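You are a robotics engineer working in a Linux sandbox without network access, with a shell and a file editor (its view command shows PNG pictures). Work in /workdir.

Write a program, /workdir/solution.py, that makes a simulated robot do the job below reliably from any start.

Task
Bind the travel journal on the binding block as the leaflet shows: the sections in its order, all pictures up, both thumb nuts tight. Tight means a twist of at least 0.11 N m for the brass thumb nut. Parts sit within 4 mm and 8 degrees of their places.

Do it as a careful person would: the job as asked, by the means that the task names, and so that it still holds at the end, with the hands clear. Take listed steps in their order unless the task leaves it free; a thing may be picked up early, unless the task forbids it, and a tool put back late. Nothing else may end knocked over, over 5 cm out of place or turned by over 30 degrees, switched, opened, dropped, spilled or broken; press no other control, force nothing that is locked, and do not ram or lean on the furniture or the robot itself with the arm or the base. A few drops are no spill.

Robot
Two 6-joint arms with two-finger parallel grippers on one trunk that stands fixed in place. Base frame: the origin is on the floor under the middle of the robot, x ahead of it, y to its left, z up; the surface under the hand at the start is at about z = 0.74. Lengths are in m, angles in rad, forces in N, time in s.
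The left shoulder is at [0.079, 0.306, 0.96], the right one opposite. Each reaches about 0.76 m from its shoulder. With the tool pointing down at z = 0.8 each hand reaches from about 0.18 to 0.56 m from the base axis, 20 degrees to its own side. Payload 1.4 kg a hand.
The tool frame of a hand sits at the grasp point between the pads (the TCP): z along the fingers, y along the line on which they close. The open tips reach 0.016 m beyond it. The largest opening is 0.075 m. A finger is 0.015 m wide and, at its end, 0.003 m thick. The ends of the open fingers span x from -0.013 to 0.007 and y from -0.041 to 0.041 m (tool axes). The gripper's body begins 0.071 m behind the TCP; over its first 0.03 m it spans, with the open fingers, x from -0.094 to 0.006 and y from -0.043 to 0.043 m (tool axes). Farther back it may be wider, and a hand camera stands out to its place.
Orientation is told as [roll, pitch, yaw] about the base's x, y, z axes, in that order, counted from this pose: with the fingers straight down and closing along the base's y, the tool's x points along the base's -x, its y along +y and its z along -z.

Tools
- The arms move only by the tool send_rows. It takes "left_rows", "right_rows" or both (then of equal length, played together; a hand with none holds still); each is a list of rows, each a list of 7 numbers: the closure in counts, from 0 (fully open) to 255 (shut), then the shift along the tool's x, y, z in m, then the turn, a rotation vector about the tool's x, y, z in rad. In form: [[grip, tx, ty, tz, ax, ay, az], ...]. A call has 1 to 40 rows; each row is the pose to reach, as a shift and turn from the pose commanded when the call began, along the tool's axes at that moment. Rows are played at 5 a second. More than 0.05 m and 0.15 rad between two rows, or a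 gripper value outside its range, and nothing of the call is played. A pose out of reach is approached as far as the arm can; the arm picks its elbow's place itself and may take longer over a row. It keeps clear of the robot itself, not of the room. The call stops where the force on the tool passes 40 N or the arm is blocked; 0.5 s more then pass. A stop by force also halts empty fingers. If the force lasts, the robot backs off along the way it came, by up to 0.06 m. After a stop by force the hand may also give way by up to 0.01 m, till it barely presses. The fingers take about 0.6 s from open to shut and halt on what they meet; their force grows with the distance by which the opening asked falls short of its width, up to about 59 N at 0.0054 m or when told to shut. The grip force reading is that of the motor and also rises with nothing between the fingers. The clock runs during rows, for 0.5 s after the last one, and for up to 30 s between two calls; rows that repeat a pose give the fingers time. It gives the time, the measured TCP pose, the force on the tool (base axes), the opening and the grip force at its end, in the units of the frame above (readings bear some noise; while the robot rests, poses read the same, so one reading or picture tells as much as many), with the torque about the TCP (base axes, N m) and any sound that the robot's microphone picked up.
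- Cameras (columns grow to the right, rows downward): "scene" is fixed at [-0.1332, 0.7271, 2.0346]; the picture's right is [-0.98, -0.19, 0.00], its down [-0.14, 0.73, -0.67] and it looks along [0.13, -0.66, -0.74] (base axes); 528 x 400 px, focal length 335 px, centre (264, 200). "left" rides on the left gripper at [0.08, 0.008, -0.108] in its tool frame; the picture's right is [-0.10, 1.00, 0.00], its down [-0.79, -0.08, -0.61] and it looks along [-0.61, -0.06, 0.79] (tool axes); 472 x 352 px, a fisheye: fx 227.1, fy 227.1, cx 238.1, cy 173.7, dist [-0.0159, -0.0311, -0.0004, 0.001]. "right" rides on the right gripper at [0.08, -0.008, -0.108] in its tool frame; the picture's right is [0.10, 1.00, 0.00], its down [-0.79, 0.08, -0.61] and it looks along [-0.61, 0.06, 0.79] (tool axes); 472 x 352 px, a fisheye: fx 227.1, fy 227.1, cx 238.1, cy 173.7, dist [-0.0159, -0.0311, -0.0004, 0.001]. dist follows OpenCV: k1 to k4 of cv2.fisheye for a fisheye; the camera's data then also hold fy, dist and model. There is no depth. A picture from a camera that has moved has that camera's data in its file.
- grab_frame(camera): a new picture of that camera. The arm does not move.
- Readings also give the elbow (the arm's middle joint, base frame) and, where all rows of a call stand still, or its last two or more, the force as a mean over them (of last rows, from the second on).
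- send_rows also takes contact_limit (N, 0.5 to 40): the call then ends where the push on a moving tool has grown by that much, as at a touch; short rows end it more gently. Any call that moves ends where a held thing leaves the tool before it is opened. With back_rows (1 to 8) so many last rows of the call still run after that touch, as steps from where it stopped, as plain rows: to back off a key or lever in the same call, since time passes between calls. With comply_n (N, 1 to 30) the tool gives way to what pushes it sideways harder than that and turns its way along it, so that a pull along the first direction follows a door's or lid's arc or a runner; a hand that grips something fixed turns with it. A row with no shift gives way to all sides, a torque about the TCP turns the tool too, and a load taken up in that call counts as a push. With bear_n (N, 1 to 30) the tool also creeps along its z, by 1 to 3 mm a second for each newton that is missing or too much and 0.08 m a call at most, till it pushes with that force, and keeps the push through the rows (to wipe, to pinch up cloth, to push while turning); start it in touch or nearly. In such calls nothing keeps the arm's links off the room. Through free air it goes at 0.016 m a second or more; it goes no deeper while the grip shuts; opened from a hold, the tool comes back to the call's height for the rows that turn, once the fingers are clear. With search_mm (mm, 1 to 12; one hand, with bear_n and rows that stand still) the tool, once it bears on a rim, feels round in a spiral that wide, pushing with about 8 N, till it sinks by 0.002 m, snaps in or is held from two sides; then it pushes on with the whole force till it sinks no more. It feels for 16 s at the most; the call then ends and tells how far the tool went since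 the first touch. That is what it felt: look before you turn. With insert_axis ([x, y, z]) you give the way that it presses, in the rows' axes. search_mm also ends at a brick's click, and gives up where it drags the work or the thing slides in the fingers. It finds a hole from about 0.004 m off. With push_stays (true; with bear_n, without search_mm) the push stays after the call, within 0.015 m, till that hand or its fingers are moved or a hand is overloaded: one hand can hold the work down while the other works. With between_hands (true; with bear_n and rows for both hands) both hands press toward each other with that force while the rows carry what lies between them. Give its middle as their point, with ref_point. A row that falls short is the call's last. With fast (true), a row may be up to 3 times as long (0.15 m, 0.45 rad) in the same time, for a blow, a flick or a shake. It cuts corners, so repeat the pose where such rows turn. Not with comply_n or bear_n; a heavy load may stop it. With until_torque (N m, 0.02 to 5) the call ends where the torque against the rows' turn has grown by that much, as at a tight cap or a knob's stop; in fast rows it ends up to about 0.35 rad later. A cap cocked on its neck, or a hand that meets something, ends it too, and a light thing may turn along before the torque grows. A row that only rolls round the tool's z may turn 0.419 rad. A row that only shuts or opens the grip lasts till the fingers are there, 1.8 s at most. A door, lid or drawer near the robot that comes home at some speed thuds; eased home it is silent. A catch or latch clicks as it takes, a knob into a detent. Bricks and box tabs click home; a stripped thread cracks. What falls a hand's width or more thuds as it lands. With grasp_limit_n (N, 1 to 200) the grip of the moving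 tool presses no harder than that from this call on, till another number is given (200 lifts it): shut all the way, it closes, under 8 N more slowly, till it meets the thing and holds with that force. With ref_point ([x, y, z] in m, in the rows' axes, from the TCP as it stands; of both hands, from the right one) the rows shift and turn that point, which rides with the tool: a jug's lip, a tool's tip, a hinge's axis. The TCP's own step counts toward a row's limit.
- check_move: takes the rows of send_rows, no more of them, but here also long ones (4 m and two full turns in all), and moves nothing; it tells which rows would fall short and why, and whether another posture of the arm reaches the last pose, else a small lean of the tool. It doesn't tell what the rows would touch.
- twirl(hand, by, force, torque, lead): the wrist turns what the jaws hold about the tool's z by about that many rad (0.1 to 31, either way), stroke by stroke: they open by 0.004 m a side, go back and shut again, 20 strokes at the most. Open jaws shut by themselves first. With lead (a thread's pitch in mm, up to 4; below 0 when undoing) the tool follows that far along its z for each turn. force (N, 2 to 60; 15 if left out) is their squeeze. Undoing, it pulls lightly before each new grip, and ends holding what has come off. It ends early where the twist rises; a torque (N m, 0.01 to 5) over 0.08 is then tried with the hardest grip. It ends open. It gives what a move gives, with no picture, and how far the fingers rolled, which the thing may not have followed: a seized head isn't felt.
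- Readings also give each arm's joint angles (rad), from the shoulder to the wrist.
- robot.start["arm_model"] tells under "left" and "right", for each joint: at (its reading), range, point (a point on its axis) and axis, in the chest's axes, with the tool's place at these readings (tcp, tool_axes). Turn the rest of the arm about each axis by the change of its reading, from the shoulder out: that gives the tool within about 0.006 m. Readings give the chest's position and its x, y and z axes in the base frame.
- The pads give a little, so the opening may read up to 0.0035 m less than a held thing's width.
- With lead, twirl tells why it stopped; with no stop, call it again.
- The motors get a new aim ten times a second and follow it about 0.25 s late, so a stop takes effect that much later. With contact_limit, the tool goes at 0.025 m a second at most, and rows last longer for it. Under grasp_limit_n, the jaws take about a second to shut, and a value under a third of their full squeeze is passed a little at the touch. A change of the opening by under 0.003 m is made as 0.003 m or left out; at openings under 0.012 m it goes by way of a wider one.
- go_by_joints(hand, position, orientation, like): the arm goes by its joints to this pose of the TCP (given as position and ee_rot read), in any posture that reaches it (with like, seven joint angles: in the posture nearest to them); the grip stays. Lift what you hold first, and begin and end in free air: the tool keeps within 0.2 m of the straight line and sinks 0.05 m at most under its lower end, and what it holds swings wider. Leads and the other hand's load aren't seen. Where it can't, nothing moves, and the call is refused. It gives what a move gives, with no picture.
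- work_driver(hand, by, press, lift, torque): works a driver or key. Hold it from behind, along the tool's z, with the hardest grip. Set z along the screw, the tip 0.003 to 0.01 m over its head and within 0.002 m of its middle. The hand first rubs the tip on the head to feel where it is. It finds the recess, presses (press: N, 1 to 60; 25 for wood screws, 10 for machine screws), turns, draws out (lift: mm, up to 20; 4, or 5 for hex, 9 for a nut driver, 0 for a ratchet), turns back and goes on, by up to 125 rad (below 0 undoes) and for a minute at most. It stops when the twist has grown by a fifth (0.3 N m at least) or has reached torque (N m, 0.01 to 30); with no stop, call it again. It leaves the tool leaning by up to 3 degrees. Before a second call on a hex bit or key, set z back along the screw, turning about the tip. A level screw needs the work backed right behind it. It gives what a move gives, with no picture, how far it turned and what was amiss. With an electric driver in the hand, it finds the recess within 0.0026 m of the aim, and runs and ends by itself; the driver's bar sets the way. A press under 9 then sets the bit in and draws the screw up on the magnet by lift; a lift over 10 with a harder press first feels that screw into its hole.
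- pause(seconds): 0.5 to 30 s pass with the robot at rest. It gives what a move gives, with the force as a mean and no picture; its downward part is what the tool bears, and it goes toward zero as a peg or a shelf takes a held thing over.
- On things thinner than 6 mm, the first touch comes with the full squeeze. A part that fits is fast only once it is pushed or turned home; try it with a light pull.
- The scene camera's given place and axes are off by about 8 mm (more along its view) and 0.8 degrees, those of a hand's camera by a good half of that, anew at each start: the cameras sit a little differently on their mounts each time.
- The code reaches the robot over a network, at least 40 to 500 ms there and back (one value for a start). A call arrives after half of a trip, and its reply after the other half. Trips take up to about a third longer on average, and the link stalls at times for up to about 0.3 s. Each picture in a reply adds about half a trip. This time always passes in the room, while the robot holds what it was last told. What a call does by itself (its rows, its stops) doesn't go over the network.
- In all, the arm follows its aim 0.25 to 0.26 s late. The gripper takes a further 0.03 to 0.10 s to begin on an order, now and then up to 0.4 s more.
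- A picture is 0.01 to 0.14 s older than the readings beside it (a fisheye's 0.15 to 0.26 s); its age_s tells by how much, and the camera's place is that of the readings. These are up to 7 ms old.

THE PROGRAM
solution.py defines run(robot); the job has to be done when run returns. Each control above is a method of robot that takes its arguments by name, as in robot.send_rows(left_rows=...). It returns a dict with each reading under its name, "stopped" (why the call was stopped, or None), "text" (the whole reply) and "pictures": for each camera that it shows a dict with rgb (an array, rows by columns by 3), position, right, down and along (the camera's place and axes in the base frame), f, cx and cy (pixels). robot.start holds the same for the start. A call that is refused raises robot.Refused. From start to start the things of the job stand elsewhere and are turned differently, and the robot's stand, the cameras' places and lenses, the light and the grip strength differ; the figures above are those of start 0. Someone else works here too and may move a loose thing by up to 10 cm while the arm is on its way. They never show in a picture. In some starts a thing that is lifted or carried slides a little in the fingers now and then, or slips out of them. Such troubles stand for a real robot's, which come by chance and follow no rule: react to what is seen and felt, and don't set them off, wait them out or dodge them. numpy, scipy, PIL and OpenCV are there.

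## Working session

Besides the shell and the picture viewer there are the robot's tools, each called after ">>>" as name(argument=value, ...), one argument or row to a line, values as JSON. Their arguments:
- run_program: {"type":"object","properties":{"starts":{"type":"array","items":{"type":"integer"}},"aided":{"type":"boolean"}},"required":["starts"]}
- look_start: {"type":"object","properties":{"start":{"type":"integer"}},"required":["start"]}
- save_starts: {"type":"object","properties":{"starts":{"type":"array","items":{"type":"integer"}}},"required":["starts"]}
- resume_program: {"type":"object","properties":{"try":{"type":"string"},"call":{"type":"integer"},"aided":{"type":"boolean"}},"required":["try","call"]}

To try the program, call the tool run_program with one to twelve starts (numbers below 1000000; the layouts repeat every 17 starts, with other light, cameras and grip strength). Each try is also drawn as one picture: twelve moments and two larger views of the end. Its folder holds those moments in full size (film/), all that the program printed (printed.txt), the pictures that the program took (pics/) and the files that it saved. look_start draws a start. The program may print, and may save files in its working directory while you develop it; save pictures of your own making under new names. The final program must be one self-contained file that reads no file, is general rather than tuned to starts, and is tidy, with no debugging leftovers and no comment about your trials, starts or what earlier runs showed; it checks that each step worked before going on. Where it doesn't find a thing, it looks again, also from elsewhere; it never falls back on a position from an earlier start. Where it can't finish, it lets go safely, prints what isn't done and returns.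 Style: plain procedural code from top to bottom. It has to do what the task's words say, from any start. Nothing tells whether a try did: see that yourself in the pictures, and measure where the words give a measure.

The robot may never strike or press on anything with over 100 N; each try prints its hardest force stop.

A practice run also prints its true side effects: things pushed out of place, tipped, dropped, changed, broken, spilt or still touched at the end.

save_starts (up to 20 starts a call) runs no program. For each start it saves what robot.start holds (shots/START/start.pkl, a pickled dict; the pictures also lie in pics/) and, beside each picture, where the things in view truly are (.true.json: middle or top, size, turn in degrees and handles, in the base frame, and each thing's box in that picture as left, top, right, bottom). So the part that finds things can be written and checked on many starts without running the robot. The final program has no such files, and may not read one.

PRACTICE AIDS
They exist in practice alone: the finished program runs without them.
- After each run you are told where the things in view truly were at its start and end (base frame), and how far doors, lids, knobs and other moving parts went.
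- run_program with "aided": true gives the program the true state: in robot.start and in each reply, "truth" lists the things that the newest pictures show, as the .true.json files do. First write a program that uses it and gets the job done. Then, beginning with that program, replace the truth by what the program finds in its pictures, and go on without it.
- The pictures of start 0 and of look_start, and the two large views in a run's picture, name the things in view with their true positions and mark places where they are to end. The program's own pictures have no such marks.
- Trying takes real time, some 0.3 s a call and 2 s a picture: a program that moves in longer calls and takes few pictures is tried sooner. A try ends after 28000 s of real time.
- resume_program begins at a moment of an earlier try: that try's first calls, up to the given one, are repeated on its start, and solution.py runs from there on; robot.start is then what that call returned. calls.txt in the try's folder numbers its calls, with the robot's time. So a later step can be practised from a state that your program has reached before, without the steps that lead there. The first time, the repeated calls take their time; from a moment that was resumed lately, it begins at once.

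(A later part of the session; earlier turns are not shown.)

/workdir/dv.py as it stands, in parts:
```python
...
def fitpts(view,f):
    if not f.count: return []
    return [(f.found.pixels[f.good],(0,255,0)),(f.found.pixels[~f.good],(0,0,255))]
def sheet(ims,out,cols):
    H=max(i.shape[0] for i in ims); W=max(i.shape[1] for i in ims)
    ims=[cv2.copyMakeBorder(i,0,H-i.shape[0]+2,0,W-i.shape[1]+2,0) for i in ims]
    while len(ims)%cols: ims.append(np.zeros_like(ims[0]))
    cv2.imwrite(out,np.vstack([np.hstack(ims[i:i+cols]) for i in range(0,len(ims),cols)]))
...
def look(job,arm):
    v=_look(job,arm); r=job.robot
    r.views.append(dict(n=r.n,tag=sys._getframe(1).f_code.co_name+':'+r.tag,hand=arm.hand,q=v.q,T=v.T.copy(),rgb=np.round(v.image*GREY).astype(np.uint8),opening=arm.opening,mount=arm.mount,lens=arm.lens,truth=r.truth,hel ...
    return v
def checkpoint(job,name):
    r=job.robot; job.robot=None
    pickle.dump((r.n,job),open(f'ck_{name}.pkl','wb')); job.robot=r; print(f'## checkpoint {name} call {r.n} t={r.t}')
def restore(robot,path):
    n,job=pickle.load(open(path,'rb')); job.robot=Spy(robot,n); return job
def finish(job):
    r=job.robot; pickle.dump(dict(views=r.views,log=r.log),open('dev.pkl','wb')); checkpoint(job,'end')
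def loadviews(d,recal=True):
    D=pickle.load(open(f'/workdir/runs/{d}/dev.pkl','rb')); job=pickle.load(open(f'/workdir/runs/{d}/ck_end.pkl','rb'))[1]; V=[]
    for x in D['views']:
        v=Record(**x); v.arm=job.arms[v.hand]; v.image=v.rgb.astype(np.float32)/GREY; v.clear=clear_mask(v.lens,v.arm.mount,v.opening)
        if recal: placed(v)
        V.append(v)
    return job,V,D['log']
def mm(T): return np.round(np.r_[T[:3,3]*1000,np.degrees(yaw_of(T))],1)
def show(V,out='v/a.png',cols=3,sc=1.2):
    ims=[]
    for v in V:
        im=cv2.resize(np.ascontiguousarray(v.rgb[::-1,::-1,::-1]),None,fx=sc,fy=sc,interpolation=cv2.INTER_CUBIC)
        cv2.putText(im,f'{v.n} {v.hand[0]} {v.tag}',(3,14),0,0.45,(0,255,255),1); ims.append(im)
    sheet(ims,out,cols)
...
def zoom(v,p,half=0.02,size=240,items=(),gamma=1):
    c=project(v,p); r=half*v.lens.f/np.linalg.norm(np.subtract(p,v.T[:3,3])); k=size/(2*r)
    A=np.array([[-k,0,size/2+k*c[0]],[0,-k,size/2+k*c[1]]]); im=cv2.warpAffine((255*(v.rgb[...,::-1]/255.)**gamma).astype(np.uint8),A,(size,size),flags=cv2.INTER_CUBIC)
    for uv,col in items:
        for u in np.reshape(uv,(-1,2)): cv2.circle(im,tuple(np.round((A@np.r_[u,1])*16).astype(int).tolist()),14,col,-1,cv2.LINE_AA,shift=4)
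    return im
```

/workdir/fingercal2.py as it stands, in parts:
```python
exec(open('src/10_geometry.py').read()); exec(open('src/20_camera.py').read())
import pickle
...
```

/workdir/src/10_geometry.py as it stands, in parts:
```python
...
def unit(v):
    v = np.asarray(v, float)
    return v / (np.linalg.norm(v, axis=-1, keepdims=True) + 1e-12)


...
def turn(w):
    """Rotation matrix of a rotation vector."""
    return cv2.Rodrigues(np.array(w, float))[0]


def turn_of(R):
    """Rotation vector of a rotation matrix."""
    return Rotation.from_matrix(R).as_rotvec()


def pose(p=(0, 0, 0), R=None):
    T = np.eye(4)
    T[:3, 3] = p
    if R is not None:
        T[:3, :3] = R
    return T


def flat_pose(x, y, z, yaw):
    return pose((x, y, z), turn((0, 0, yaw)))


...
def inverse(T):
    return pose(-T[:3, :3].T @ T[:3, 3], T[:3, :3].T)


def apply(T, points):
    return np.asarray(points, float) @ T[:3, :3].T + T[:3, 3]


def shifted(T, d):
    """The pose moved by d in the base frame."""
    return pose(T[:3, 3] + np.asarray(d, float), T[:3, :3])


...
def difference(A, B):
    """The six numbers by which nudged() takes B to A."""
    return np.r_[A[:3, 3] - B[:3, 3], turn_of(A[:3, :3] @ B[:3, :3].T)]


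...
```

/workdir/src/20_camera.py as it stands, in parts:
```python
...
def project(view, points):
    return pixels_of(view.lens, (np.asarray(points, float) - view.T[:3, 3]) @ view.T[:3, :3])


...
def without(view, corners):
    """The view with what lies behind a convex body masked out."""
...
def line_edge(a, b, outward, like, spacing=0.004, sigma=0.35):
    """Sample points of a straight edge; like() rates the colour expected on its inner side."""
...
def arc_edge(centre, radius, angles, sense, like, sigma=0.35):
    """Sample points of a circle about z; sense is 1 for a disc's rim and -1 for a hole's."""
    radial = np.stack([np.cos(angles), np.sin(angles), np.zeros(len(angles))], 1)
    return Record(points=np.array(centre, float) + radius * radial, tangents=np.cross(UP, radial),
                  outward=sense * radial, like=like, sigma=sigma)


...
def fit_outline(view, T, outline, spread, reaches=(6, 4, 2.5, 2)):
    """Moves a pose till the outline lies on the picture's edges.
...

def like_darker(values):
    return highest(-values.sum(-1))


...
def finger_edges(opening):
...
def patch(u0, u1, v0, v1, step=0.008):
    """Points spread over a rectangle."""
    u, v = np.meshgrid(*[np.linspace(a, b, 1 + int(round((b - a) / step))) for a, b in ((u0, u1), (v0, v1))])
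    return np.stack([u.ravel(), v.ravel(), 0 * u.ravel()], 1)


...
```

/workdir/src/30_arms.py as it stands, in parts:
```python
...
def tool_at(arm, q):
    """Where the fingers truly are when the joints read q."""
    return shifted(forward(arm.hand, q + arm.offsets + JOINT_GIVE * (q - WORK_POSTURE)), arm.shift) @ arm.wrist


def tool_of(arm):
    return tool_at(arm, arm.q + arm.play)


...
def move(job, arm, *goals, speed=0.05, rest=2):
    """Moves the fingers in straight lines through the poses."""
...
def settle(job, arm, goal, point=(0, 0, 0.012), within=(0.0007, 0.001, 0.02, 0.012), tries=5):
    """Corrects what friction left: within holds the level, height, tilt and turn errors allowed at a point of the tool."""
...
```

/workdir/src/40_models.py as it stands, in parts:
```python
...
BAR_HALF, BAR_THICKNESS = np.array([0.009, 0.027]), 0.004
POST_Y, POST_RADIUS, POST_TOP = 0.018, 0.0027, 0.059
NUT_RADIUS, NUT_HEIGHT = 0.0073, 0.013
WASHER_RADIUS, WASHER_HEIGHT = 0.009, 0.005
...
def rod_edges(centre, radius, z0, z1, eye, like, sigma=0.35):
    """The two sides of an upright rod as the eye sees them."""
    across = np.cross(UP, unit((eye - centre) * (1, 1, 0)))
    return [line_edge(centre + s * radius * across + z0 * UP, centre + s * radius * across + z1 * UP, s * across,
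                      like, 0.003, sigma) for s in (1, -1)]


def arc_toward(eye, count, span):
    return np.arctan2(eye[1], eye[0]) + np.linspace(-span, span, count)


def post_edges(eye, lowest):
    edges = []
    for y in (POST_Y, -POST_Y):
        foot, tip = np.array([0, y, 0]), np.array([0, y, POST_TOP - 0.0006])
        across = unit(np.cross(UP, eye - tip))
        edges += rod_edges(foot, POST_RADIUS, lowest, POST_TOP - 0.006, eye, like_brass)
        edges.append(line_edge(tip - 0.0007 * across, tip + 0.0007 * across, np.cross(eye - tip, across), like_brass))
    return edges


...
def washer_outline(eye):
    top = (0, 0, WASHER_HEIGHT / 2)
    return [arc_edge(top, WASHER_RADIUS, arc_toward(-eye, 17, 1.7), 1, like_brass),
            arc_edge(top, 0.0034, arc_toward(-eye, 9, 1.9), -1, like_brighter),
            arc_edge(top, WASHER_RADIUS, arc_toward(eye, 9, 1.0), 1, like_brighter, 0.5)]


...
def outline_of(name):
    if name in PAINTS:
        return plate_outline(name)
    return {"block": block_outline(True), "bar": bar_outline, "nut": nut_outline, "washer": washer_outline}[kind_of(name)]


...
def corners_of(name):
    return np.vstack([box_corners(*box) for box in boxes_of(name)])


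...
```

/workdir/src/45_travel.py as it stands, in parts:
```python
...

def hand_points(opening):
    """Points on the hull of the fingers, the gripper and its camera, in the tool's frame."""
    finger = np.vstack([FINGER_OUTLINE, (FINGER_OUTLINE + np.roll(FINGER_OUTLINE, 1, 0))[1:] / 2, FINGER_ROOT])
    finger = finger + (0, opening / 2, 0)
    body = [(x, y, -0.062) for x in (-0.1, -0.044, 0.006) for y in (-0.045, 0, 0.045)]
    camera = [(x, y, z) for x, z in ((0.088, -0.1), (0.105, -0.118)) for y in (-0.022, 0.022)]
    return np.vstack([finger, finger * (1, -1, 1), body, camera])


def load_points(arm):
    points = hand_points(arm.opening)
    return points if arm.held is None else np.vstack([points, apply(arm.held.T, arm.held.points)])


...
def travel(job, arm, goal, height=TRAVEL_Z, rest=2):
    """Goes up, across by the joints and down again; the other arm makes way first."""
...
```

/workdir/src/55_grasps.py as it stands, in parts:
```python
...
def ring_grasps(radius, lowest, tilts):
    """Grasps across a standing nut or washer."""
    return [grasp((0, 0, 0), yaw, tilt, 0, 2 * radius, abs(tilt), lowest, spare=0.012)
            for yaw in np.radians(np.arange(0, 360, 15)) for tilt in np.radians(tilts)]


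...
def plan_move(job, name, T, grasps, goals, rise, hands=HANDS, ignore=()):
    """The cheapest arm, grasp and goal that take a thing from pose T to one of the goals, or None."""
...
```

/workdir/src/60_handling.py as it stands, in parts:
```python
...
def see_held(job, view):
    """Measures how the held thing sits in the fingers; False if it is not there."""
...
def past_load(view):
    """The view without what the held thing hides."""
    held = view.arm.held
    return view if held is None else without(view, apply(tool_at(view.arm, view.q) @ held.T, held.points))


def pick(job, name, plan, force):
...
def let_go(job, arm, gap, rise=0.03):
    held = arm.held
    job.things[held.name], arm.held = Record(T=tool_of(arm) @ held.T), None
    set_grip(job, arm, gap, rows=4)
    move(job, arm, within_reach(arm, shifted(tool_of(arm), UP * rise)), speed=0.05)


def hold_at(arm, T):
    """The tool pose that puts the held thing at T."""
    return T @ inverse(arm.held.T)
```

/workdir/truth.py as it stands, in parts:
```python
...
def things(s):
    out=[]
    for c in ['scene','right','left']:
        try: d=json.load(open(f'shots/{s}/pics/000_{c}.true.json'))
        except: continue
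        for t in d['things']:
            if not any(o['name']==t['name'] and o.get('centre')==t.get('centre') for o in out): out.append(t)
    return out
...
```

View /workdir/v/a.png

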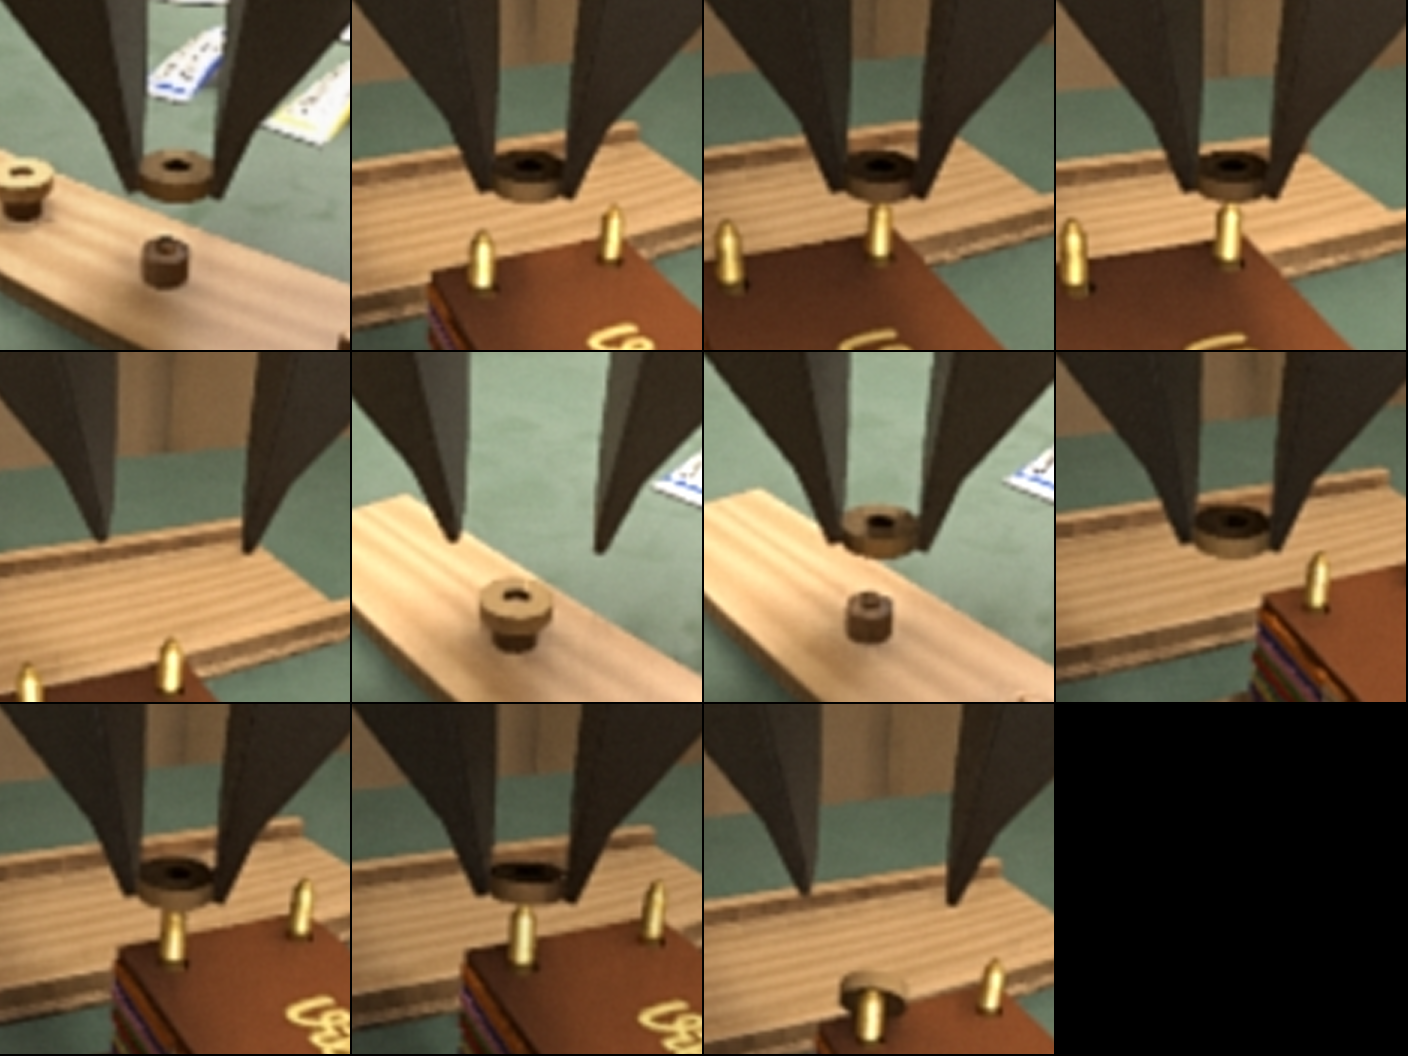

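```bash
cd /workdir; cat > t1.py <<'E'
from dv import *
job,V,log=loadviews('013_start6',False)
ims=[]
def circ(T,r,z): a=np.linspace(0,2*np.pi,40); return apply(T,np.c_[r*np.cos(a),r*np.sin(a),0*a+z])
for i in (5,6,7,8,12,14):
    v=V[i]; T=v.T@inverse(v.mount); it=[]
    W=T@v.held[1] if v.held else v.things['0 washer']
    it+=[(project(v,circ(W,.009,.0025)),(0,255,0)),(project(v,circ(W,.009,-.0025)),(0,255,255)),(project(v,circ(W,.0034,.0025)),(0,255,0))]
    P=flat_pose(.4088,.1451,.7664,np.radians(-92))
    if i in(7,8,14):
        it+=[(project(v,apply(P,np.vstack([e.points for e in post_edges(apply(inverse(P),v.T[:3,3]),0.043)]))),(255,0,255))]
        F=v.things['front']; it+=[(project(v,apply(F,np.vstack([e.points for e in outline_of('front')(apply(inverse(F),v.T[:3,3]))]))),(255,255,0))]
    it+=[(project(v,apply(T,np.vstack([e.points for e in finger_edges(v.opening)]))),(0,0,255))]
    print(i,v.held and v.held[1][:3,3]*1e3,v.held and np.degrees(turn_of(v.held[1][:3,:3]@inverse(v.held[1])[:3,:3])),mm(W),W[:3,2])
    ims.append(zoom(v,apply(T,(0,0,0.022)),0.03,480,it,0.7))
sheet(ims,'v/a.png',3)
E
python3 t1.py
```

```text
5 None None [ 385.  -288.   758.5    0. ] [0. 0. 1.]
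6 [ 1.46  0.   15.52] [0. 0. 0.] [ 384.3 -285.9  775.7   -0. ] [0. 0. 1.]
7 [-0.59 -0.11 15.99] [0. 0. 0.] [401.2 142.4 839.5 119.9] [ 0. -0.  1.]
8 [-0.59 -0.11 15.99] [0. 0. 0.] [427.3 145.3 831.2 119.9] [-0.   -0.01  1.  ]
12 [ 2.67  0.   15.29] [0. 0. 0.] [ 433.8 -286.2  775.5    0. ] [-0. -0.  1.]
14 [ 0.87 -0.16 15.33] [0. 0. 0.] [391.7 145.7 830.4 105. ] [ 0. -0.  1.]
```

View /workdir/v/a.png

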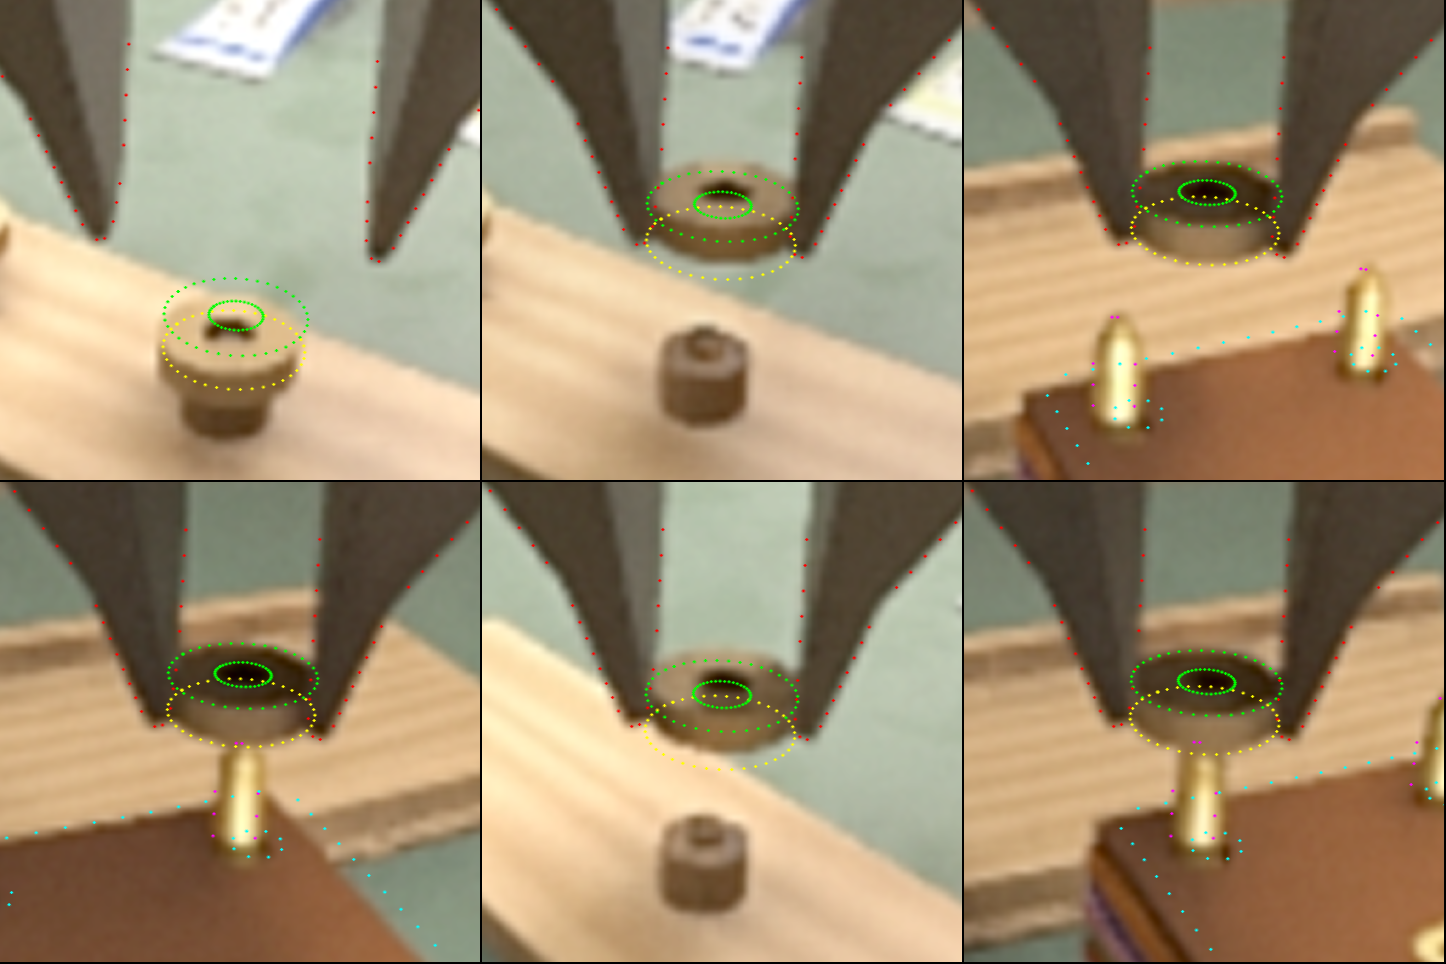

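```bash
cd /workdir
cat > t1.py <<'E'
from dv import *
job,V,log=loadviews('013_start6',False)
def like_any(values): return np.ones(values.shape[:-1],np.float32)
ims=[]
for i in (4,7,8,10,13,14):
    v=V[i]; v.arm.held=None; F=v.things.get('front'); T=v.T@inverse(v.mount)
    w=without(v,apply(T@v.held[1],corners_of('0 washer'))) if v.held else v
    f=fit_outline(w,F,outline_of('front'),[.004,.004,.003,.01,.01,.03],(8,5,3,2,2))
    g=f.T@pose((-0.073,0,-0.043))
    p=fit_outline(w,g,lambda eye:post_edges(eye,0.046),[.0005,.0005,.001,.003,.003,.01],(3,2,2))
    print(i,round(f.support,2),round(f.seen,2),mm(f.T),mm(g),turn_of(f.T[:3,:3]@inverse(F)[:3,:3])*1e3,np.sqrt(np.diag(np.linalg.inv(f.info+1e-3*np.eye(6))))*1e3,'posts',round(p.support,2),difference(p.T,g)[:3]*1e3)
    ims.append(zoom(v,apply(g,(0.01,0,0.045)),0.04,480,fitpts(v,f)+fitpts(v,p),0.7))
sheet(ims,'v/a.png',3)
E
python3 t1.py
```

```text
4 0.87 1.0 [410.1  71.2 809.3 -91.4] [411.9 144.4 766.6 -91.4] [ 3.99 -0.12 -3.55] [0.05 0.18 0.11 1.08 5.37 0.62] posts 0.92 [-1.03 -0.42  0.73]
7 0.92 0.65 [407.   69.9 808.7 -91.4] [408.4 143.1 766.1 -91.4] [4.75 9.45 0.64] [0.3  0.13 0.4  4.13 5.05 3.98] posts 0.58 [-0.37  0.47  2.04]
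8 0.86 0.54 [407.4  70.5 809.3 -91.4] [408.7 143.8 766.8 -91.4] [ 7.29 12.15  0.06] [0.17 0.25 0.34 3.96 5.63 3.16] posts 0.0 [0. 0. 0.]
10 0.73 0.47 [405.3  67.3 814.1 -91.5] [407.6 140.5 771.6 -91.5] [ 6.46 -9.81 -0.96] [ 0.23  1.31  0.5  12.23 10.34  7.51] posts 0.33 [-0.04  0.24  0.9 ]
13 0.9 0.74 [407.8  70.7 809.  -91.3] [409.1 144.  766.5 -91.3] [6.95 7.57 2.32] [0.35 0.12 0.33 3.13 3.78 3.5 ] posts 0.67 [-0.32  0.5   1.66]
14 0.91 0.66 [407.1  69.9 809.5 -91.5] [408.7 143.1 766.9 -91.5] [ 4.95  6.87 -1.07] [0.33 0.11 0.35 3.3  4.39 3.84] posts 0.56 [-0.09  0.38  1.67]
```

View /workdir/v/a.png

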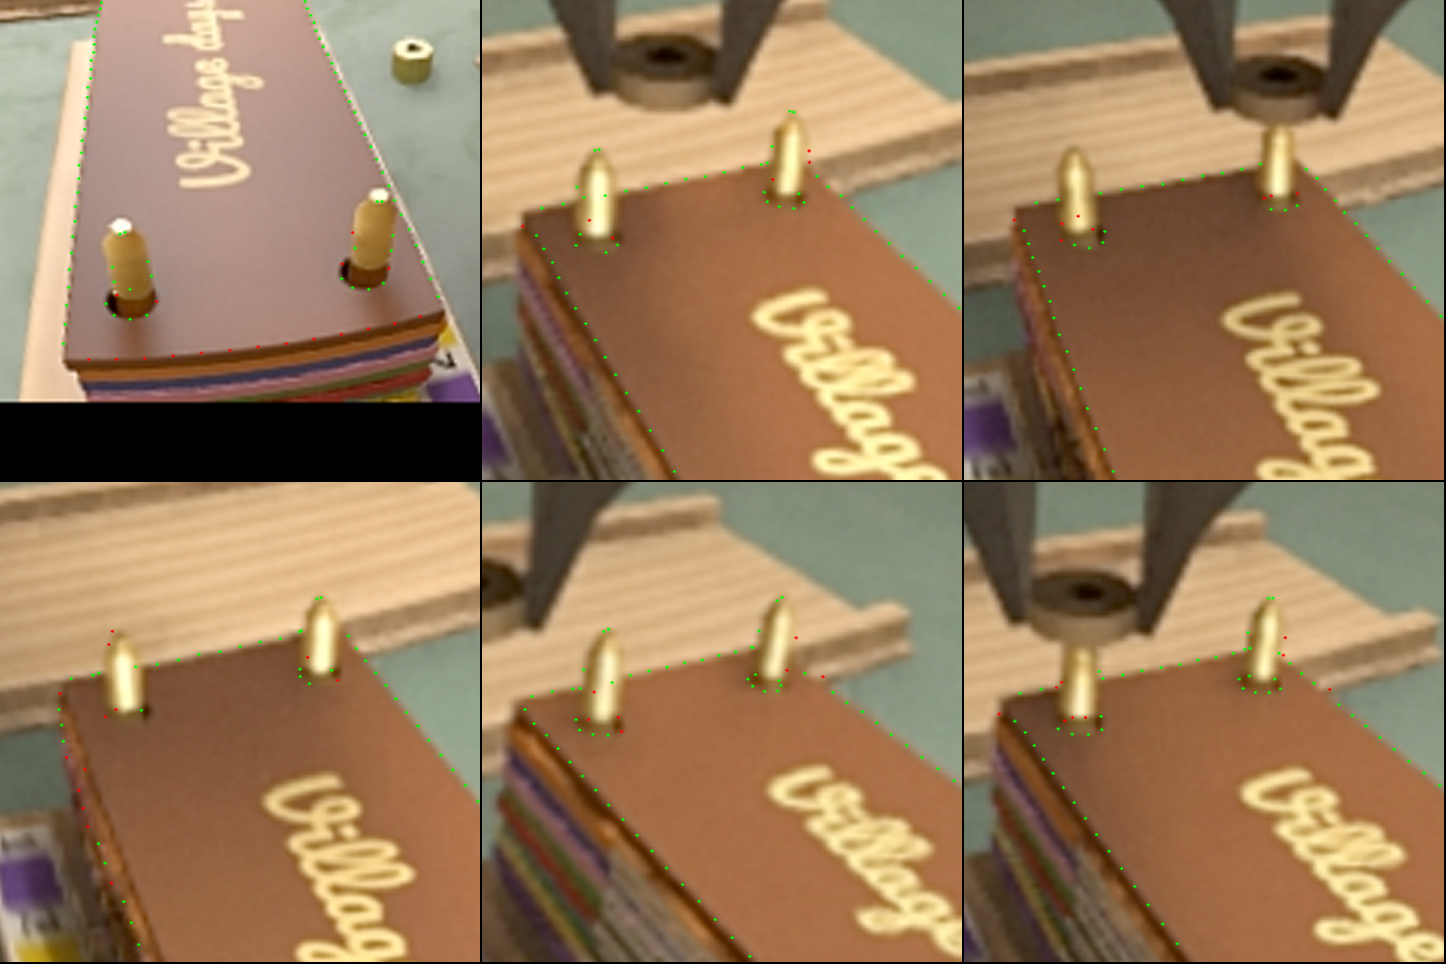

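```bash
cd /workdir; python3 - <<'E'
s=open('src/40_models.py').read()
s=s.replace("POST_Y, POST_RADIUS, POST_TOP = 0.018, 0.0027, 0.059","POST_Y, POST_RADIUS, POST_TOP, POST_FLAT = 0.018, 0.0027, 0.06, 0.0012")
s=s.replace('''        foot, tip = np.array([0, y, 0]), np.array([0, y, POST_TOP - 0.0006])
        across = unit(np.cross(UP, eye - tip))
        edges += rod_edges(foot, POST_RADIUS, lowest, POST_TOP - 0.006, eye, like_brass)
        edges.append(line_edge(tip - 0.0007 * across, tip + 0.0007 * across, np.cross(eye - tip, across), like_brass))
''','''        foot, tip = np.array([0, y, 0]), np.array([0, y, POST_TOP])
        across = unit(np.cross(UP, eye - tip))
        tip = tip + 0.7 * POST_FLAT * np.cross(UP, across) * np.sign(eye[2] - POST_TOP)
        edges += rod_edges(foot, POST_RADIUS, lowest, POST_TOP - 0.005, eye, like_brass)
        edges.append(line_edge(tip - 0.0007 * across, tip + 0.0007 * across, np.cross(eye - tip, across), like_any))
''')
s=s.replace('''    return [arc_edge(top, WASHER_RADIUS, arc_toward(-eye, 17, 1.7), 1, like_brass),
            arc_edge(top, 0.0034, arc_toward(-eye, 9, 1.9), -1, like_brighter),
            arc_edge(top, WASHER_RADIUS, arc_toward(eye, 9, 1.0), 1, like_brighter, 0.5)]''','''    return [arc_edge(top, WASHER_RADIUS, arc_toward(-eye, 15, 1.5), 1, like_any),
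            arc_edge(top, 0.0034, arc_toward(-eye, 9, 1.9), -1, like_brighter),
            arc_edge((0, 0, -WASHER_HEIGHT / 2), WASHER_RADIUS, arc_toward(eye, 13, 1.3), 1, like_any, 0.5)]''')
open('src/40_models.py','w').write(s)
s=open('src/20_camera.py').read()
s=s.replace('''def like_darker''','''def like_any(values):
    return np.ones(values.shape[:-1], np.float32)


def like_darker''')
open('src/20_camera.py','w').write(s)
E
cat > t1.py <<'E'
from dv import *
job,V,log=loadviews('013_start6',False)
for i in (6,7,8,9,12,13,14,15):
    v=V[i]; T=v.T@inverse(v.mount); v.arm.held=Record(name='0 washer',T=V[6 if i<10 else 12].held[1].copy()); v.T=tool_at(v.arm,v.q)@v.arm.mount
    see_held(job,v); print(v.arm.held.T[:3,3]*1e3)
for i in (4,7,8,10,13,14):
    v=V[i]; v.arm.held=None; F=v.things.get('front'); T=v.T@inverse(v.mount)
    w=without(v,apply(T@v.held[1],corners_of('0 washer'))) if v.held else v
    f=fit_outline(w,F,outline_of('front'),[.004,.004,.002,.006,.006,.03],(8,5,3,2,2))
    g=f.T@pose((-0.073,0,-0.043))
    p=fit_outline(w,g,lambda eye:post_edges(eye,0.046),[.0005,.0005,.001,.003,.003,.01],(3,2,2))
    print(i,round(f.support,2),round(f.seen,2),mm(g),'posts',round(p.support,2),difference(p.T,g)[:3]*1e3, apply(p.T,(0,.018,.06))*1e3)
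E
python3 t1.py
```

```text
   held 0 washer 1.0 0.62 [-2.4  -0.08  0.9   0.82 28.34 -0.21] opening 0.03
[-0.93 -0.08 16.42]
   held 0 washer 1.0 0.62 [-2.2  -0.08  0.64  0.11 24.54 -0.01] opening 0.03
[-0.73 -0.08 16.16]
   held 0 washer 0.96 0.62 [-1.77 -0.07  0.11 -0.47 45.27  0.15] opening 0.03
[-0.31 -0.07 15.63]
   held 0 washer 0.96 0.62 [-2.   -0.11  0.45  3.82 51.69 -1.07] opening 0.03
[-0.53 -0.11 15.97]
   held 0 washer 1.0 0.65 [-2.2  -0.18  0.58 -0.32 30.36  0.06] opening 0.03
[ 0.48 -0.18 15.87]
   held 0 washer 0.88 0.65 [-1.88 -0.09  0.03 -3.17 19.2   0.84] opening 0.03
[ 0.79 -0.09 15.32]
   held 0 washer 0.92 0.65 [-2.03 -0.09  0.38  0.48 23.13 -0.14] opening 0.03
[ 0.64 -0.09 15.67]
   held 0 washer 0.79 0.65 [ -2.25  -0.23   0.36   2.2  175.85  -0.8 ] opening 0.03
[ 0.43 -0.23 15.65]
4 0.86 1.0 [411.9 144.4 766.6 -91.4] posts 0.94 [-0.88 -0.01 -1.2 ] [428.89 143.72 825.4 ]
7 0.92 0.65 [408.7 143.  766.  -91.4] posts 0.44 [-0.55  0.26  0.15] [426.5  142.59 826.04]
8 0.85 0.54 [408.9 143.9 766.7 -91.4] posts 0.46 [-0.8   0.25  0.39] [426.56 143.25 826.93]
10 0.7 0.47 [407.6 140.7 771.4 -91.5] posts 0.38 [ 0.07  0.02 -0.28] [425.3  139.87 831.23]
13 0.91 0.74 [409.2 143.9 766.4 -91.3] posts 0.5 [-0.39  0.26  0.05] [427.18 143.29 826.28]
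14 0.91 0.66 [408.7 143.1 766.9 -91.5] posts 0.42 [-0.48  0.27 -0.03] [426.51 142.66 826.75]
```

```bash
cd /workdir; cat > solution.py <<'E'
import sys; sys.path.insert(0,'/workdir')
from dv import *
def tr(job,key):
    print('   truth',[(t['name'][:9],t['centre'],t.get('yaw'),t.get('tilt')) for t in job.robot.truth if any(k in t['name'] for k in key.split())])
def see_posts(job,v):
    w=past_load(v); f=fit_outline(w,job.things['front'].T,outline_of('front'),[.004,.004,.002,.006,.006,.03],(8,5,3,2,2)); g=f.T@pose((-0.073,0,-0.043))
    p=fit_outline(w,g,lambda eye:post_edges(eye,0.046),[.0005,.0005,.0003,.003,.003,.01],(3,2,2)); print('   posts',round(f.support,2),round(f.seen,2),round(p.support,2),difference(p.T,g)[:3]*1e3,mm(p.T)); return p.T
def thread(job,arm,k,goal,half,depth):
    travel(job,arm,hold_at(arm,pose(np.r_[goal[:2,3],0.826+half+0.012],goal[:3,:3])),0.835)
    for off in (0,0.0025,-0.0025,0.005,-0.005):
        v=look(job,arm); see_held(job,v); tip=apply(see_posts(job,v),(0,POST_Y*(1-2*k),POST_TOP)); back=unit((v.T[:3,3]-tip)*(1,1,0))
        goal=pose(tip+off*back,goal[:3,:3]); T=hold_at(arm,shifted(goal,UP*(half+0.002))); move(job,arm,T,speed=0.02); settle(job,arm,T,arm.held.T[:3,3],(0.0006,0.0015,0.04,0.1),3); print('settled',difference(tool_of(arm),T)*1e3); look(job,arm)
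        T=hold_at(arm,shifted(goal,UP*(half-depth))); move(job,arm,T,speed=0.012); e=difference(tool_of(arm),T); print('down',e*1e3); see_held(job,look(job,arm))
        if e[2]<0.003: return goal
        move(job,arm,hold_at(arm,shifted(goal,UP*(half+0.012))),speed=0.03)
def run(robot):
    job=restore(robot,'/workdir/runs/013_start6/ck_plates.pkl'); L,R=job.arms['left'],job.arms['right']; done=list(PAINTS); z=0.039
    try:
        ws=[t for t in job.truth if 'washer' in t['name']]; ns=[t for t in job.truth if 'nut' in t['name']]
        for k,t in enumerate(ws): job.things[f'{k} washer']=Record(T=pose((*t['centre'][:2],0.7585)))
        for k,t in enumerate(ns): job.things[f'{k} nut']=Record(T=pose((*t['centre'][:2],0.7465)))
        for k in range(2):
            name=f'{k} washer'; at=job.things['block'].T@pose(HOLES[k]+(0,0,z+0.006))
            plan=plan_move(job,name,job.things[name].T,ring_grasps(0.009,-0.006,(0,10,20,30)),[pose(at[:3,3],turn((0,0,a))) for a in np.arange(24)*np.pi/12],0.035,ignore=['block','bar','0 washer']+done); arm=plan.arm
            print(name,arm.hand,plan.cost,pick(job,name,plan,15),job.robot.t)
            goal=thread(job,arm,k,plan.goal,0.0025,0.008)
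            let_go(job,arm,0.028); look(job,arm); tr(job,'washer bar front')
        checkpoint(job,'washers')
        name='1 nut'; at=job.things['block'].T@pose(HOLES[1]+(0,0,z+0.0115))
        plan=plan_move(job,name,job.things[name].T,ring_grasps(NUT_RADIUS,-0.004,(0,)),[pose(at[:3,3],turn((0,0,a))) for a in np.arange(24)*np.pi/12],0.035,ignore=['block','bar','0 washer','1 washer']+done); arm=plan.arm
        print(name,arm.hand,plan.cost,pick(job,name,plan,15),job.robot.t); checkpoint(job,'nut')
        goal=thread(job,arm,1,plan.goal,0.0065,0.004); tr(job,'nut bar')
    except Exception: traceback.print_exc()
    finish(job)
E
```

```text
(no output)
```

>>> resume_program(
  try="013_start6",
  call=296,
  aided=true,
)

```text
start 6: the program ran to its end; ended at 784 s after 64 calls; force stops 0; side effects: none; picture: runs/014_start6/film.png
truly, at the start (base frame, m): binding block middle [0.408, 0.07, 0.755], turned -91.0 degrees; brass post bar middle [0.561, -0.361, 0.77], turned 125.0 degrees; black back cover middle [0.257, 0.059, 0.756], turned -86.0 degrees; purple journal section middle [0.386, -0.15, 0.756], turned -89.0 degrees; yellow journal section middle [0.278, 0.28, 0.756], turned -90.0 degrees; teal journal section middle [0.542, 0.281, 0.756], turned -90.0 degrees; red journal section middle [0.474, -0.148, 0.756], turned -89.0 degrees; green journal section middle [0.366, 0.28, 0.756], turned -90.0 degrees; pink journal section middle [0.562, -0.146, 0.756], turned -89.0 degrees; blue journal section middle [0.454, 0.281, 0.756], turned -90.0 degrees; orange journal section middle [0.298, -0.151, 0.756], turned -89.0 degrees; brown front cover middle [0.566, 0.052, 0.756], turned -73.0 degrees; leather washer middle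 [0.385, -0.288, 0.758], turned 90.0 degrees; leather washer middle [0.435, -0.288, 0.758], turned 90.0 degrees; brass thumb nut middle [0.26, -0.354, 0.746], turned 176.0 degrees; brass thumb nut middle [0.323, -0.002, 0.746], turned 9.0 degrees
truly, at the end (base frame, m): binding block middle [0.408, 0.07, 0.755], turned -91.0 degrees; brass post bar middle [0.41, 0.144, 0.796], turned -91.0 degrees; black back cover middle [0.409, 0.07, 0.772], turned -91.0 degrees; purple journal section middle [0.404, 0.071, 0.775], turned -94.0 degrees; yellow journal section middle [0.405, 0.071, 0.779], turned -94.0 degrees; teal journal section middle [0.408, 0.07, 0.783], turned -91.0 degrees; red journal section middle [0.408, 0.071, 0.787], turned -91.0 degrees; green journal section middle [0.409, 0.07, 0.791], turned -91.0 degrees; pink journal section middle [0.41, 0.071, 0.795], turned -89.0 degrees; blue journal section middle [0.411, 0.07, 0.799], turned -89.0 degrees; orange journal section middle [0.411, 0.071, 0.803], turned -89.0 degrees; brown front cover middle [0.412, 0.071, 0.807], turned -89.0 degrees; leather washer middle [0.428, 0.144, 0.811], turned -147.0 degrees; leather washer middle [0.392, 0.143, 0.811], turned -161.0 degrees; brass thumb nut middle [0.26, -0.354, 0.746], turned 176.0 degrees; brass thumb nut middle [0.323, -0.003, 0.746], turned 8.0 degrees
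676 True 673.8
   held 0 washer 1.0 0.59 [-0.07 -0.09  0.13  0.83  3.32 -0.2 ] opening 0.0164
   posts 0.88 0.51 0.44 [-0.31  0.33  0.07] [409.2 144.8 764.8 -91.6]
settled [-0.39 -0.26  0.33  2.48 -1.32 -1.16]
down [-1.52 -2.06 -0.42 -9.13  6.44 -2.01]
   held 0 washer 0.83 0.62 [  0.45   0.19  -0.64   1.22 -20.57  -0.4 ] opening 0.0164
   truth [('brass pos', [0.409, 0.144, 0.796], -91.0, 0), ('brown fro', [0.409, 0.071, 0.807], -91.0, 0), ('leather w', [0.428, 0.144, 0.811], -150.0, 0)]
   seen 1 washer [-0.78  1.42 -1.92  0.    0.   -0.3 ]
   arrive [-1.22 -0.65 -0.21  0.12  6.2   0.89]
   settled [-0.18 -0.49  0.78  0.79  1.87  0.89] 0.9557205314751627
   gripped [ 0.03 -0.46  1.    0.91  1.1   0.89] 0.0172
   held 1 washer 0.96 0.62 [-1.7  -0.07  0.55  2.25 36.85 -0.63] opening 0.0172
1 washer right 0.6123444517658205 True 710.8
   held 1 washer 0.91 0.62 [-0.04 -0.06  0.16  3.07 17.56 -0.87] opening 0.0172
   posts 0.84 0.68 0.5 [-0.39  0.23  0.06] [408.6 144.2 766.6 -91.5]
settled [ 0.45  0.46 -1.56 -3.52  0.53  0.62]
down [  2.87   3.58   6.51  13.43 -12.52   0.25]
   held 1 washer 0.96 0.62 [-0.34  0.04  0.23  0.91 35.83 -0.3 ] opening 0.0172
   held 1 washer 1.0 0.62 [ 0.09  0.08 -0.13  2.12  0.76 -0.72] opening 0.0172
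   posts 0.81 0.66 0.62 [-0.35  0.42  0.14] [408.6 143.3 767.9 -91.5]
settled [ 0.11  0.31  0.53  1.04 -4.09 -0.15]
down [-0.2   0.87  1.98  2.09  1.22  2.49]
   held 1 washer 0.78 0.62 [ 0.04 -0.04 -0.04  1.75  2.91 -0.53] opening 0.0172
   truth [('brass pos', [0.41, 0.144, 0.796], -92.0, 0), ('brown fro', [0.409, 0.071, 0.807], -91.0, 0), ('leather w', [0.428, 0.144, 0.811], -150.0, 0), ('leather w', [0.392, 0.145, 0.811], -163.0, 0)]
## checkpoint washers call 343 t=742.9
   seen 1 nut [0.02 0.13 0.9  0.   0.   0.47]
   arrive [  2.79  -2.78  12.21  -9.32 -15.79  -0.66]
   settled [  4.39  -3.83  10.92 -13.28 -22.83  -0.63] 13.65223397876647
   gripped [  4.89  -4.33  12.29 -15.95 -25.55  -2.84] 0.0
   held 1 nut 0.0 0.39 [-0. -0.  0.  0. -0. -0.] opening 0.0
1 nut left 0.017942176992533913 False 766.5
## checkpoint nut call 353 t=766.5
   held 1 nut 0.2 0.39 [ 1.39 -0.46  0.16  2.1   3.21  0.12] opening 0.0
   posts 0.86 0.95 0.29 [ 0.05  0.07 -0.04] [411.8 145.7 766.4 -88.6]
settled [ 0.08 -0.26  0.58 -1.67  0.34 -0.24]
down [-1.24  0.52 -0.29 -0.2   3.04 -0.23]
   held 1 nut 0.33 0.32 [-1.77 -0.14 -0.48  0.96 -6.89  0.03] opening 0.0
   truth [('brass pos', [0.41, 0.144, 0.796], -91.0, 0)]
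## checkpoint end call 360 t=783.6
```

```bash
cd /workdir; head -c 3000 runs/014_start6/printed.txt | head -32; cat > t1.py <<'E'
from dv import *
job,V,log=loadviews(sys.argv[1])
ims=[]
for v in V[int(sys.argv[2]):][:24]:
    T=tool_at(v.arm,v.q); im=zoom(v,apply(T,(0,0,0.018)),0.03,240,gamma=0.8); cv2.putText(im,f'{v.n} {v.hand[0]} {v.tag}',(3,14),0,0.45,(0,255,255),1); ims.append(im)
sheet(ims,'v/a.png',6)
E
cp t1.py tips.py; python3 tips.py 014_start6 0
```

```text
   seen 0 washer [-0.29  1.26 -1.77  0.    0.   -0.14]
   arrive [ 0.22 -0.13  1.05  1.83  6.36 -0.35]
   settled [ 0.8   0.17  0.26  4.14  0.3  -0.15] 0.8271889689439871
   gripped [ 1.18  0.25  0.37  4.29 -0.43 -0.15] 0.0164
   held 0 washer 1.0 0.62 [-1.03 -0.04  0.6   1.66 42.01 -0.47] opening 0.0164
0 washer right 0.6602211975966676 True 673.8
   held 0 washer 1.0 0.59 [-0.07 -0.09  0.13  0.83  3.32 -0.2 ] opening 0.0164
   posts 0.88 0.51 0.44 [-0.31  0.33  0.07] [409.2 144.8 764.8 -91.6]
settled [-0.39 -0.26  0.33  2.48 -1.32 -1.16]
down [-1.52 -2.06 -0.42 -9.13  6.44 -2.01]
   held 0 washer 0.83 0.62 [  0.45   0.19  -0.64   1.22 -20.57  -0.4 ] opening 0.0164
   truth [('brass pos', [0.409, 0.144, 0.796], -91.0, 0), ('brown fro', [0.409, 0.071, 0.807], -91.0, 0), ('leather w', [0.428, 0.144, 0.811], -150.0, 0)]
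   seen 1 washer [-0.78  1.42 -1.92  0.    0.   -0.3 ]
   arrive [-1.22 -0.65 -0.21  0.12  6.2   0.89]
   settled [-0.18 -0.49  0.78  0.79  1.87  0.89] 0.9557205314751627
   gripped [ 0.03 -0.46  1.    0.91  1.1   0.89] 0.0172
   held 1 washer 0.96 0.62 [-1.7  -0.07  0.55  2.25 36.85 -0.63] opening 0.0172
1 washer right 0.6123444517658205 True 710.8
   held 1 washer 0.91 0.62 [-0.04 -0.06  0.16  3.07 17.56 -0.87] opening 0.0172
   posts 0.84 0.68 0.5 [-0.39  0.23  0.06] [408.6 144.2 766.6 -91.5]
settled [ 0.45  0.46 -1.56 -3.52  0.53  0.62]
down [  2.87   3.58   6.51  13.43 -12.52   0.25]
   held 1 washer 0.96 0.62 [-0.34  0.04  0.23  0.91 35.83 -0.3 ] opening 0.0172
   held 1 washer 1.0 0.62 [ 0.09  0.08 -0.13  2.12  0.76 -0.72] opening 0.0172
   posts 0.81 0.66 0.62 [-0.35  0.42  0.14] [408.6 143.3 767.9 -91.5]
settled [ 0.11  0.31  0.53  1.04 -4.09 -0.15]
down [-0.2   0.87  1.98  2.09  1.22  2.49]
   held 1 washer 0.78 0.62 [ 0.04 -0.04 -0.04  1.75  2.91 -0.53] opening 0.0172
   truth [('brass pos', [0.41, 0.144, 0.796], -92.0, 0), ('brown fro', [0.409, 0.071, 0.807], -91.0, 0), ('leather w', [0.428, 0.144, 0.811], -150.0, 0), ('leather w', [0.392, 0.145, 0.811], -163.0, 0)]
## checkpoint washers call 343 t=742.9
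   seen 1 nut [0.02 0.13 0.9  0.   0.   0.47]
   arrive [  2.79  -2.78  12.21  -9.32 -15.79  -0.66]
```

View /workdir/v/a.png

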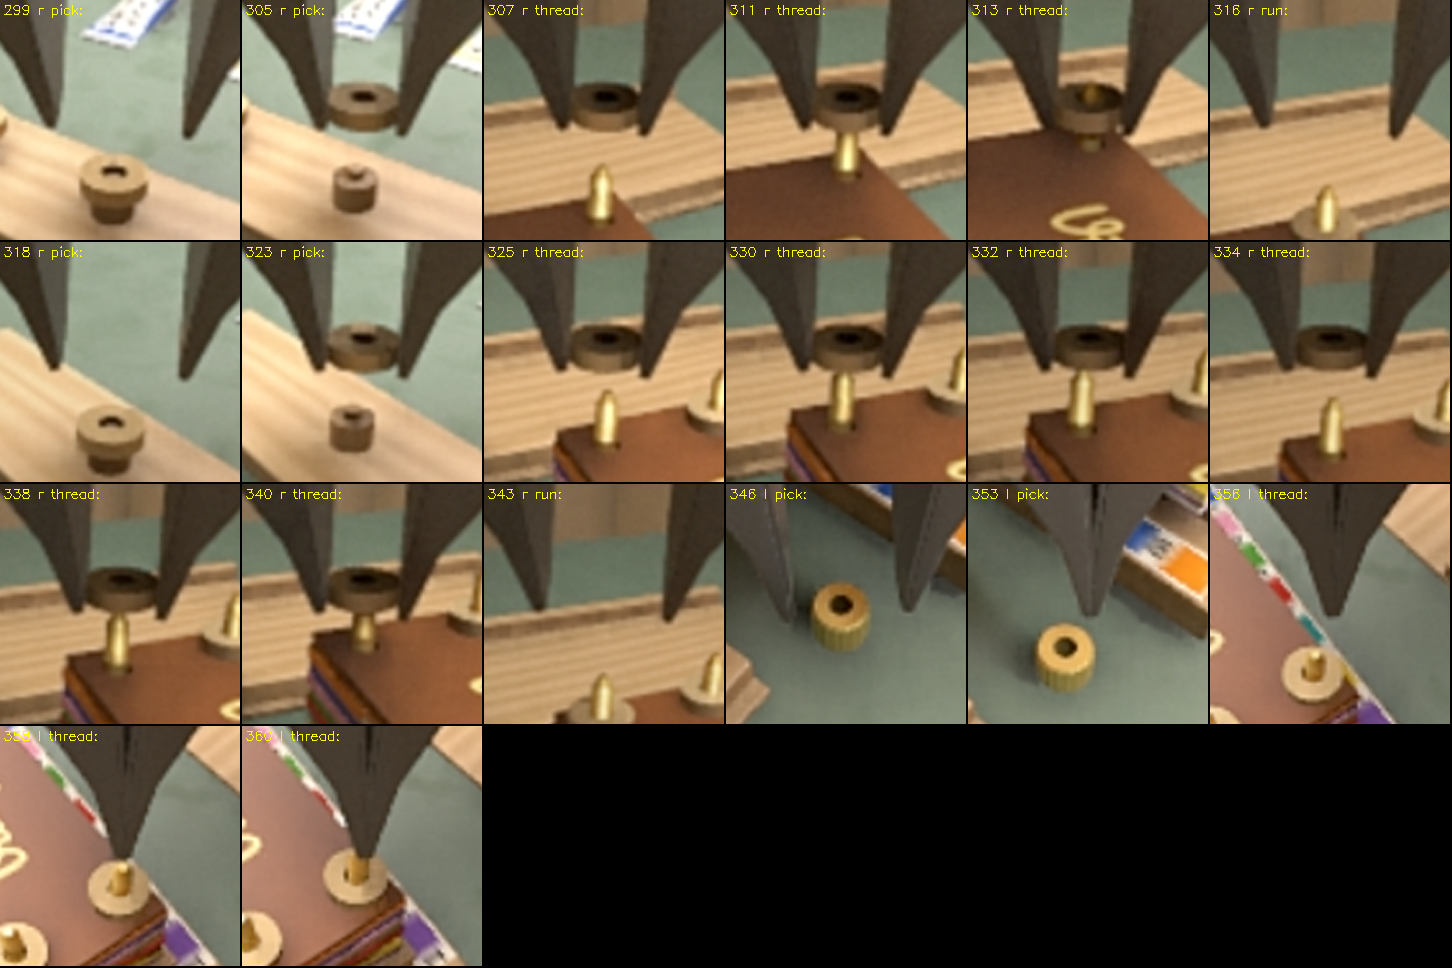

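```bash
cd /workdir; python3 - <<'E'
s=open('src/45_travel.py').read()
a=s.index('def hand_points'); b=s.index('def load_points')
s=s[:a]+'''def along_lines(corners, step):
    return np.vstack([np.linspace(a, b, 2 + int(np.linalg.norm(np.subtract(b, a)) / step))
                      for a, b in zip(corners[:-1], corners[1:])])


FINGER_HULL = along_lines(np.vstack([FINGER_OUTLINE, FINGER_ROOT, FINGER_OUTLINE[:1], FINGER_OUTLINE[-1:]]), 0.007)
BODY_HULL = np.vstack([patch(-0.1, 0.006, -0.045, 0.045, 0.015) + (0, 0, -0.062),
                       patch(0.088, 0.088, -0.022, 0.022, 0.015) + (0, 0, -0.1),
                       patch(0.105, 0.105, -0.022, 0.022, 0.015) + (0, 0, -0.118)])


def hand_points(opening):
    """Points on the hull of the fingers, the gripper and its camera, in the tool's frame."""
    finger = FINGER_HULL + (0, opening / 2, 0)
    return np.vstack([finger, finger * (1, -1, 1), BODY_HULL])


'''+s[b:]
open('src/45_travel.py','w').write(s)
s=open('solution.py').read()
a=s.index("        ws=[t"); b=s.index("        name='1 nut'")
s=s[:a]+s[b:]
s=s.replace("013_start6/ck_plates","014_start6/ck_washers")
open('solution.py','w').write(s)
E
```

```text
(no output)
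```

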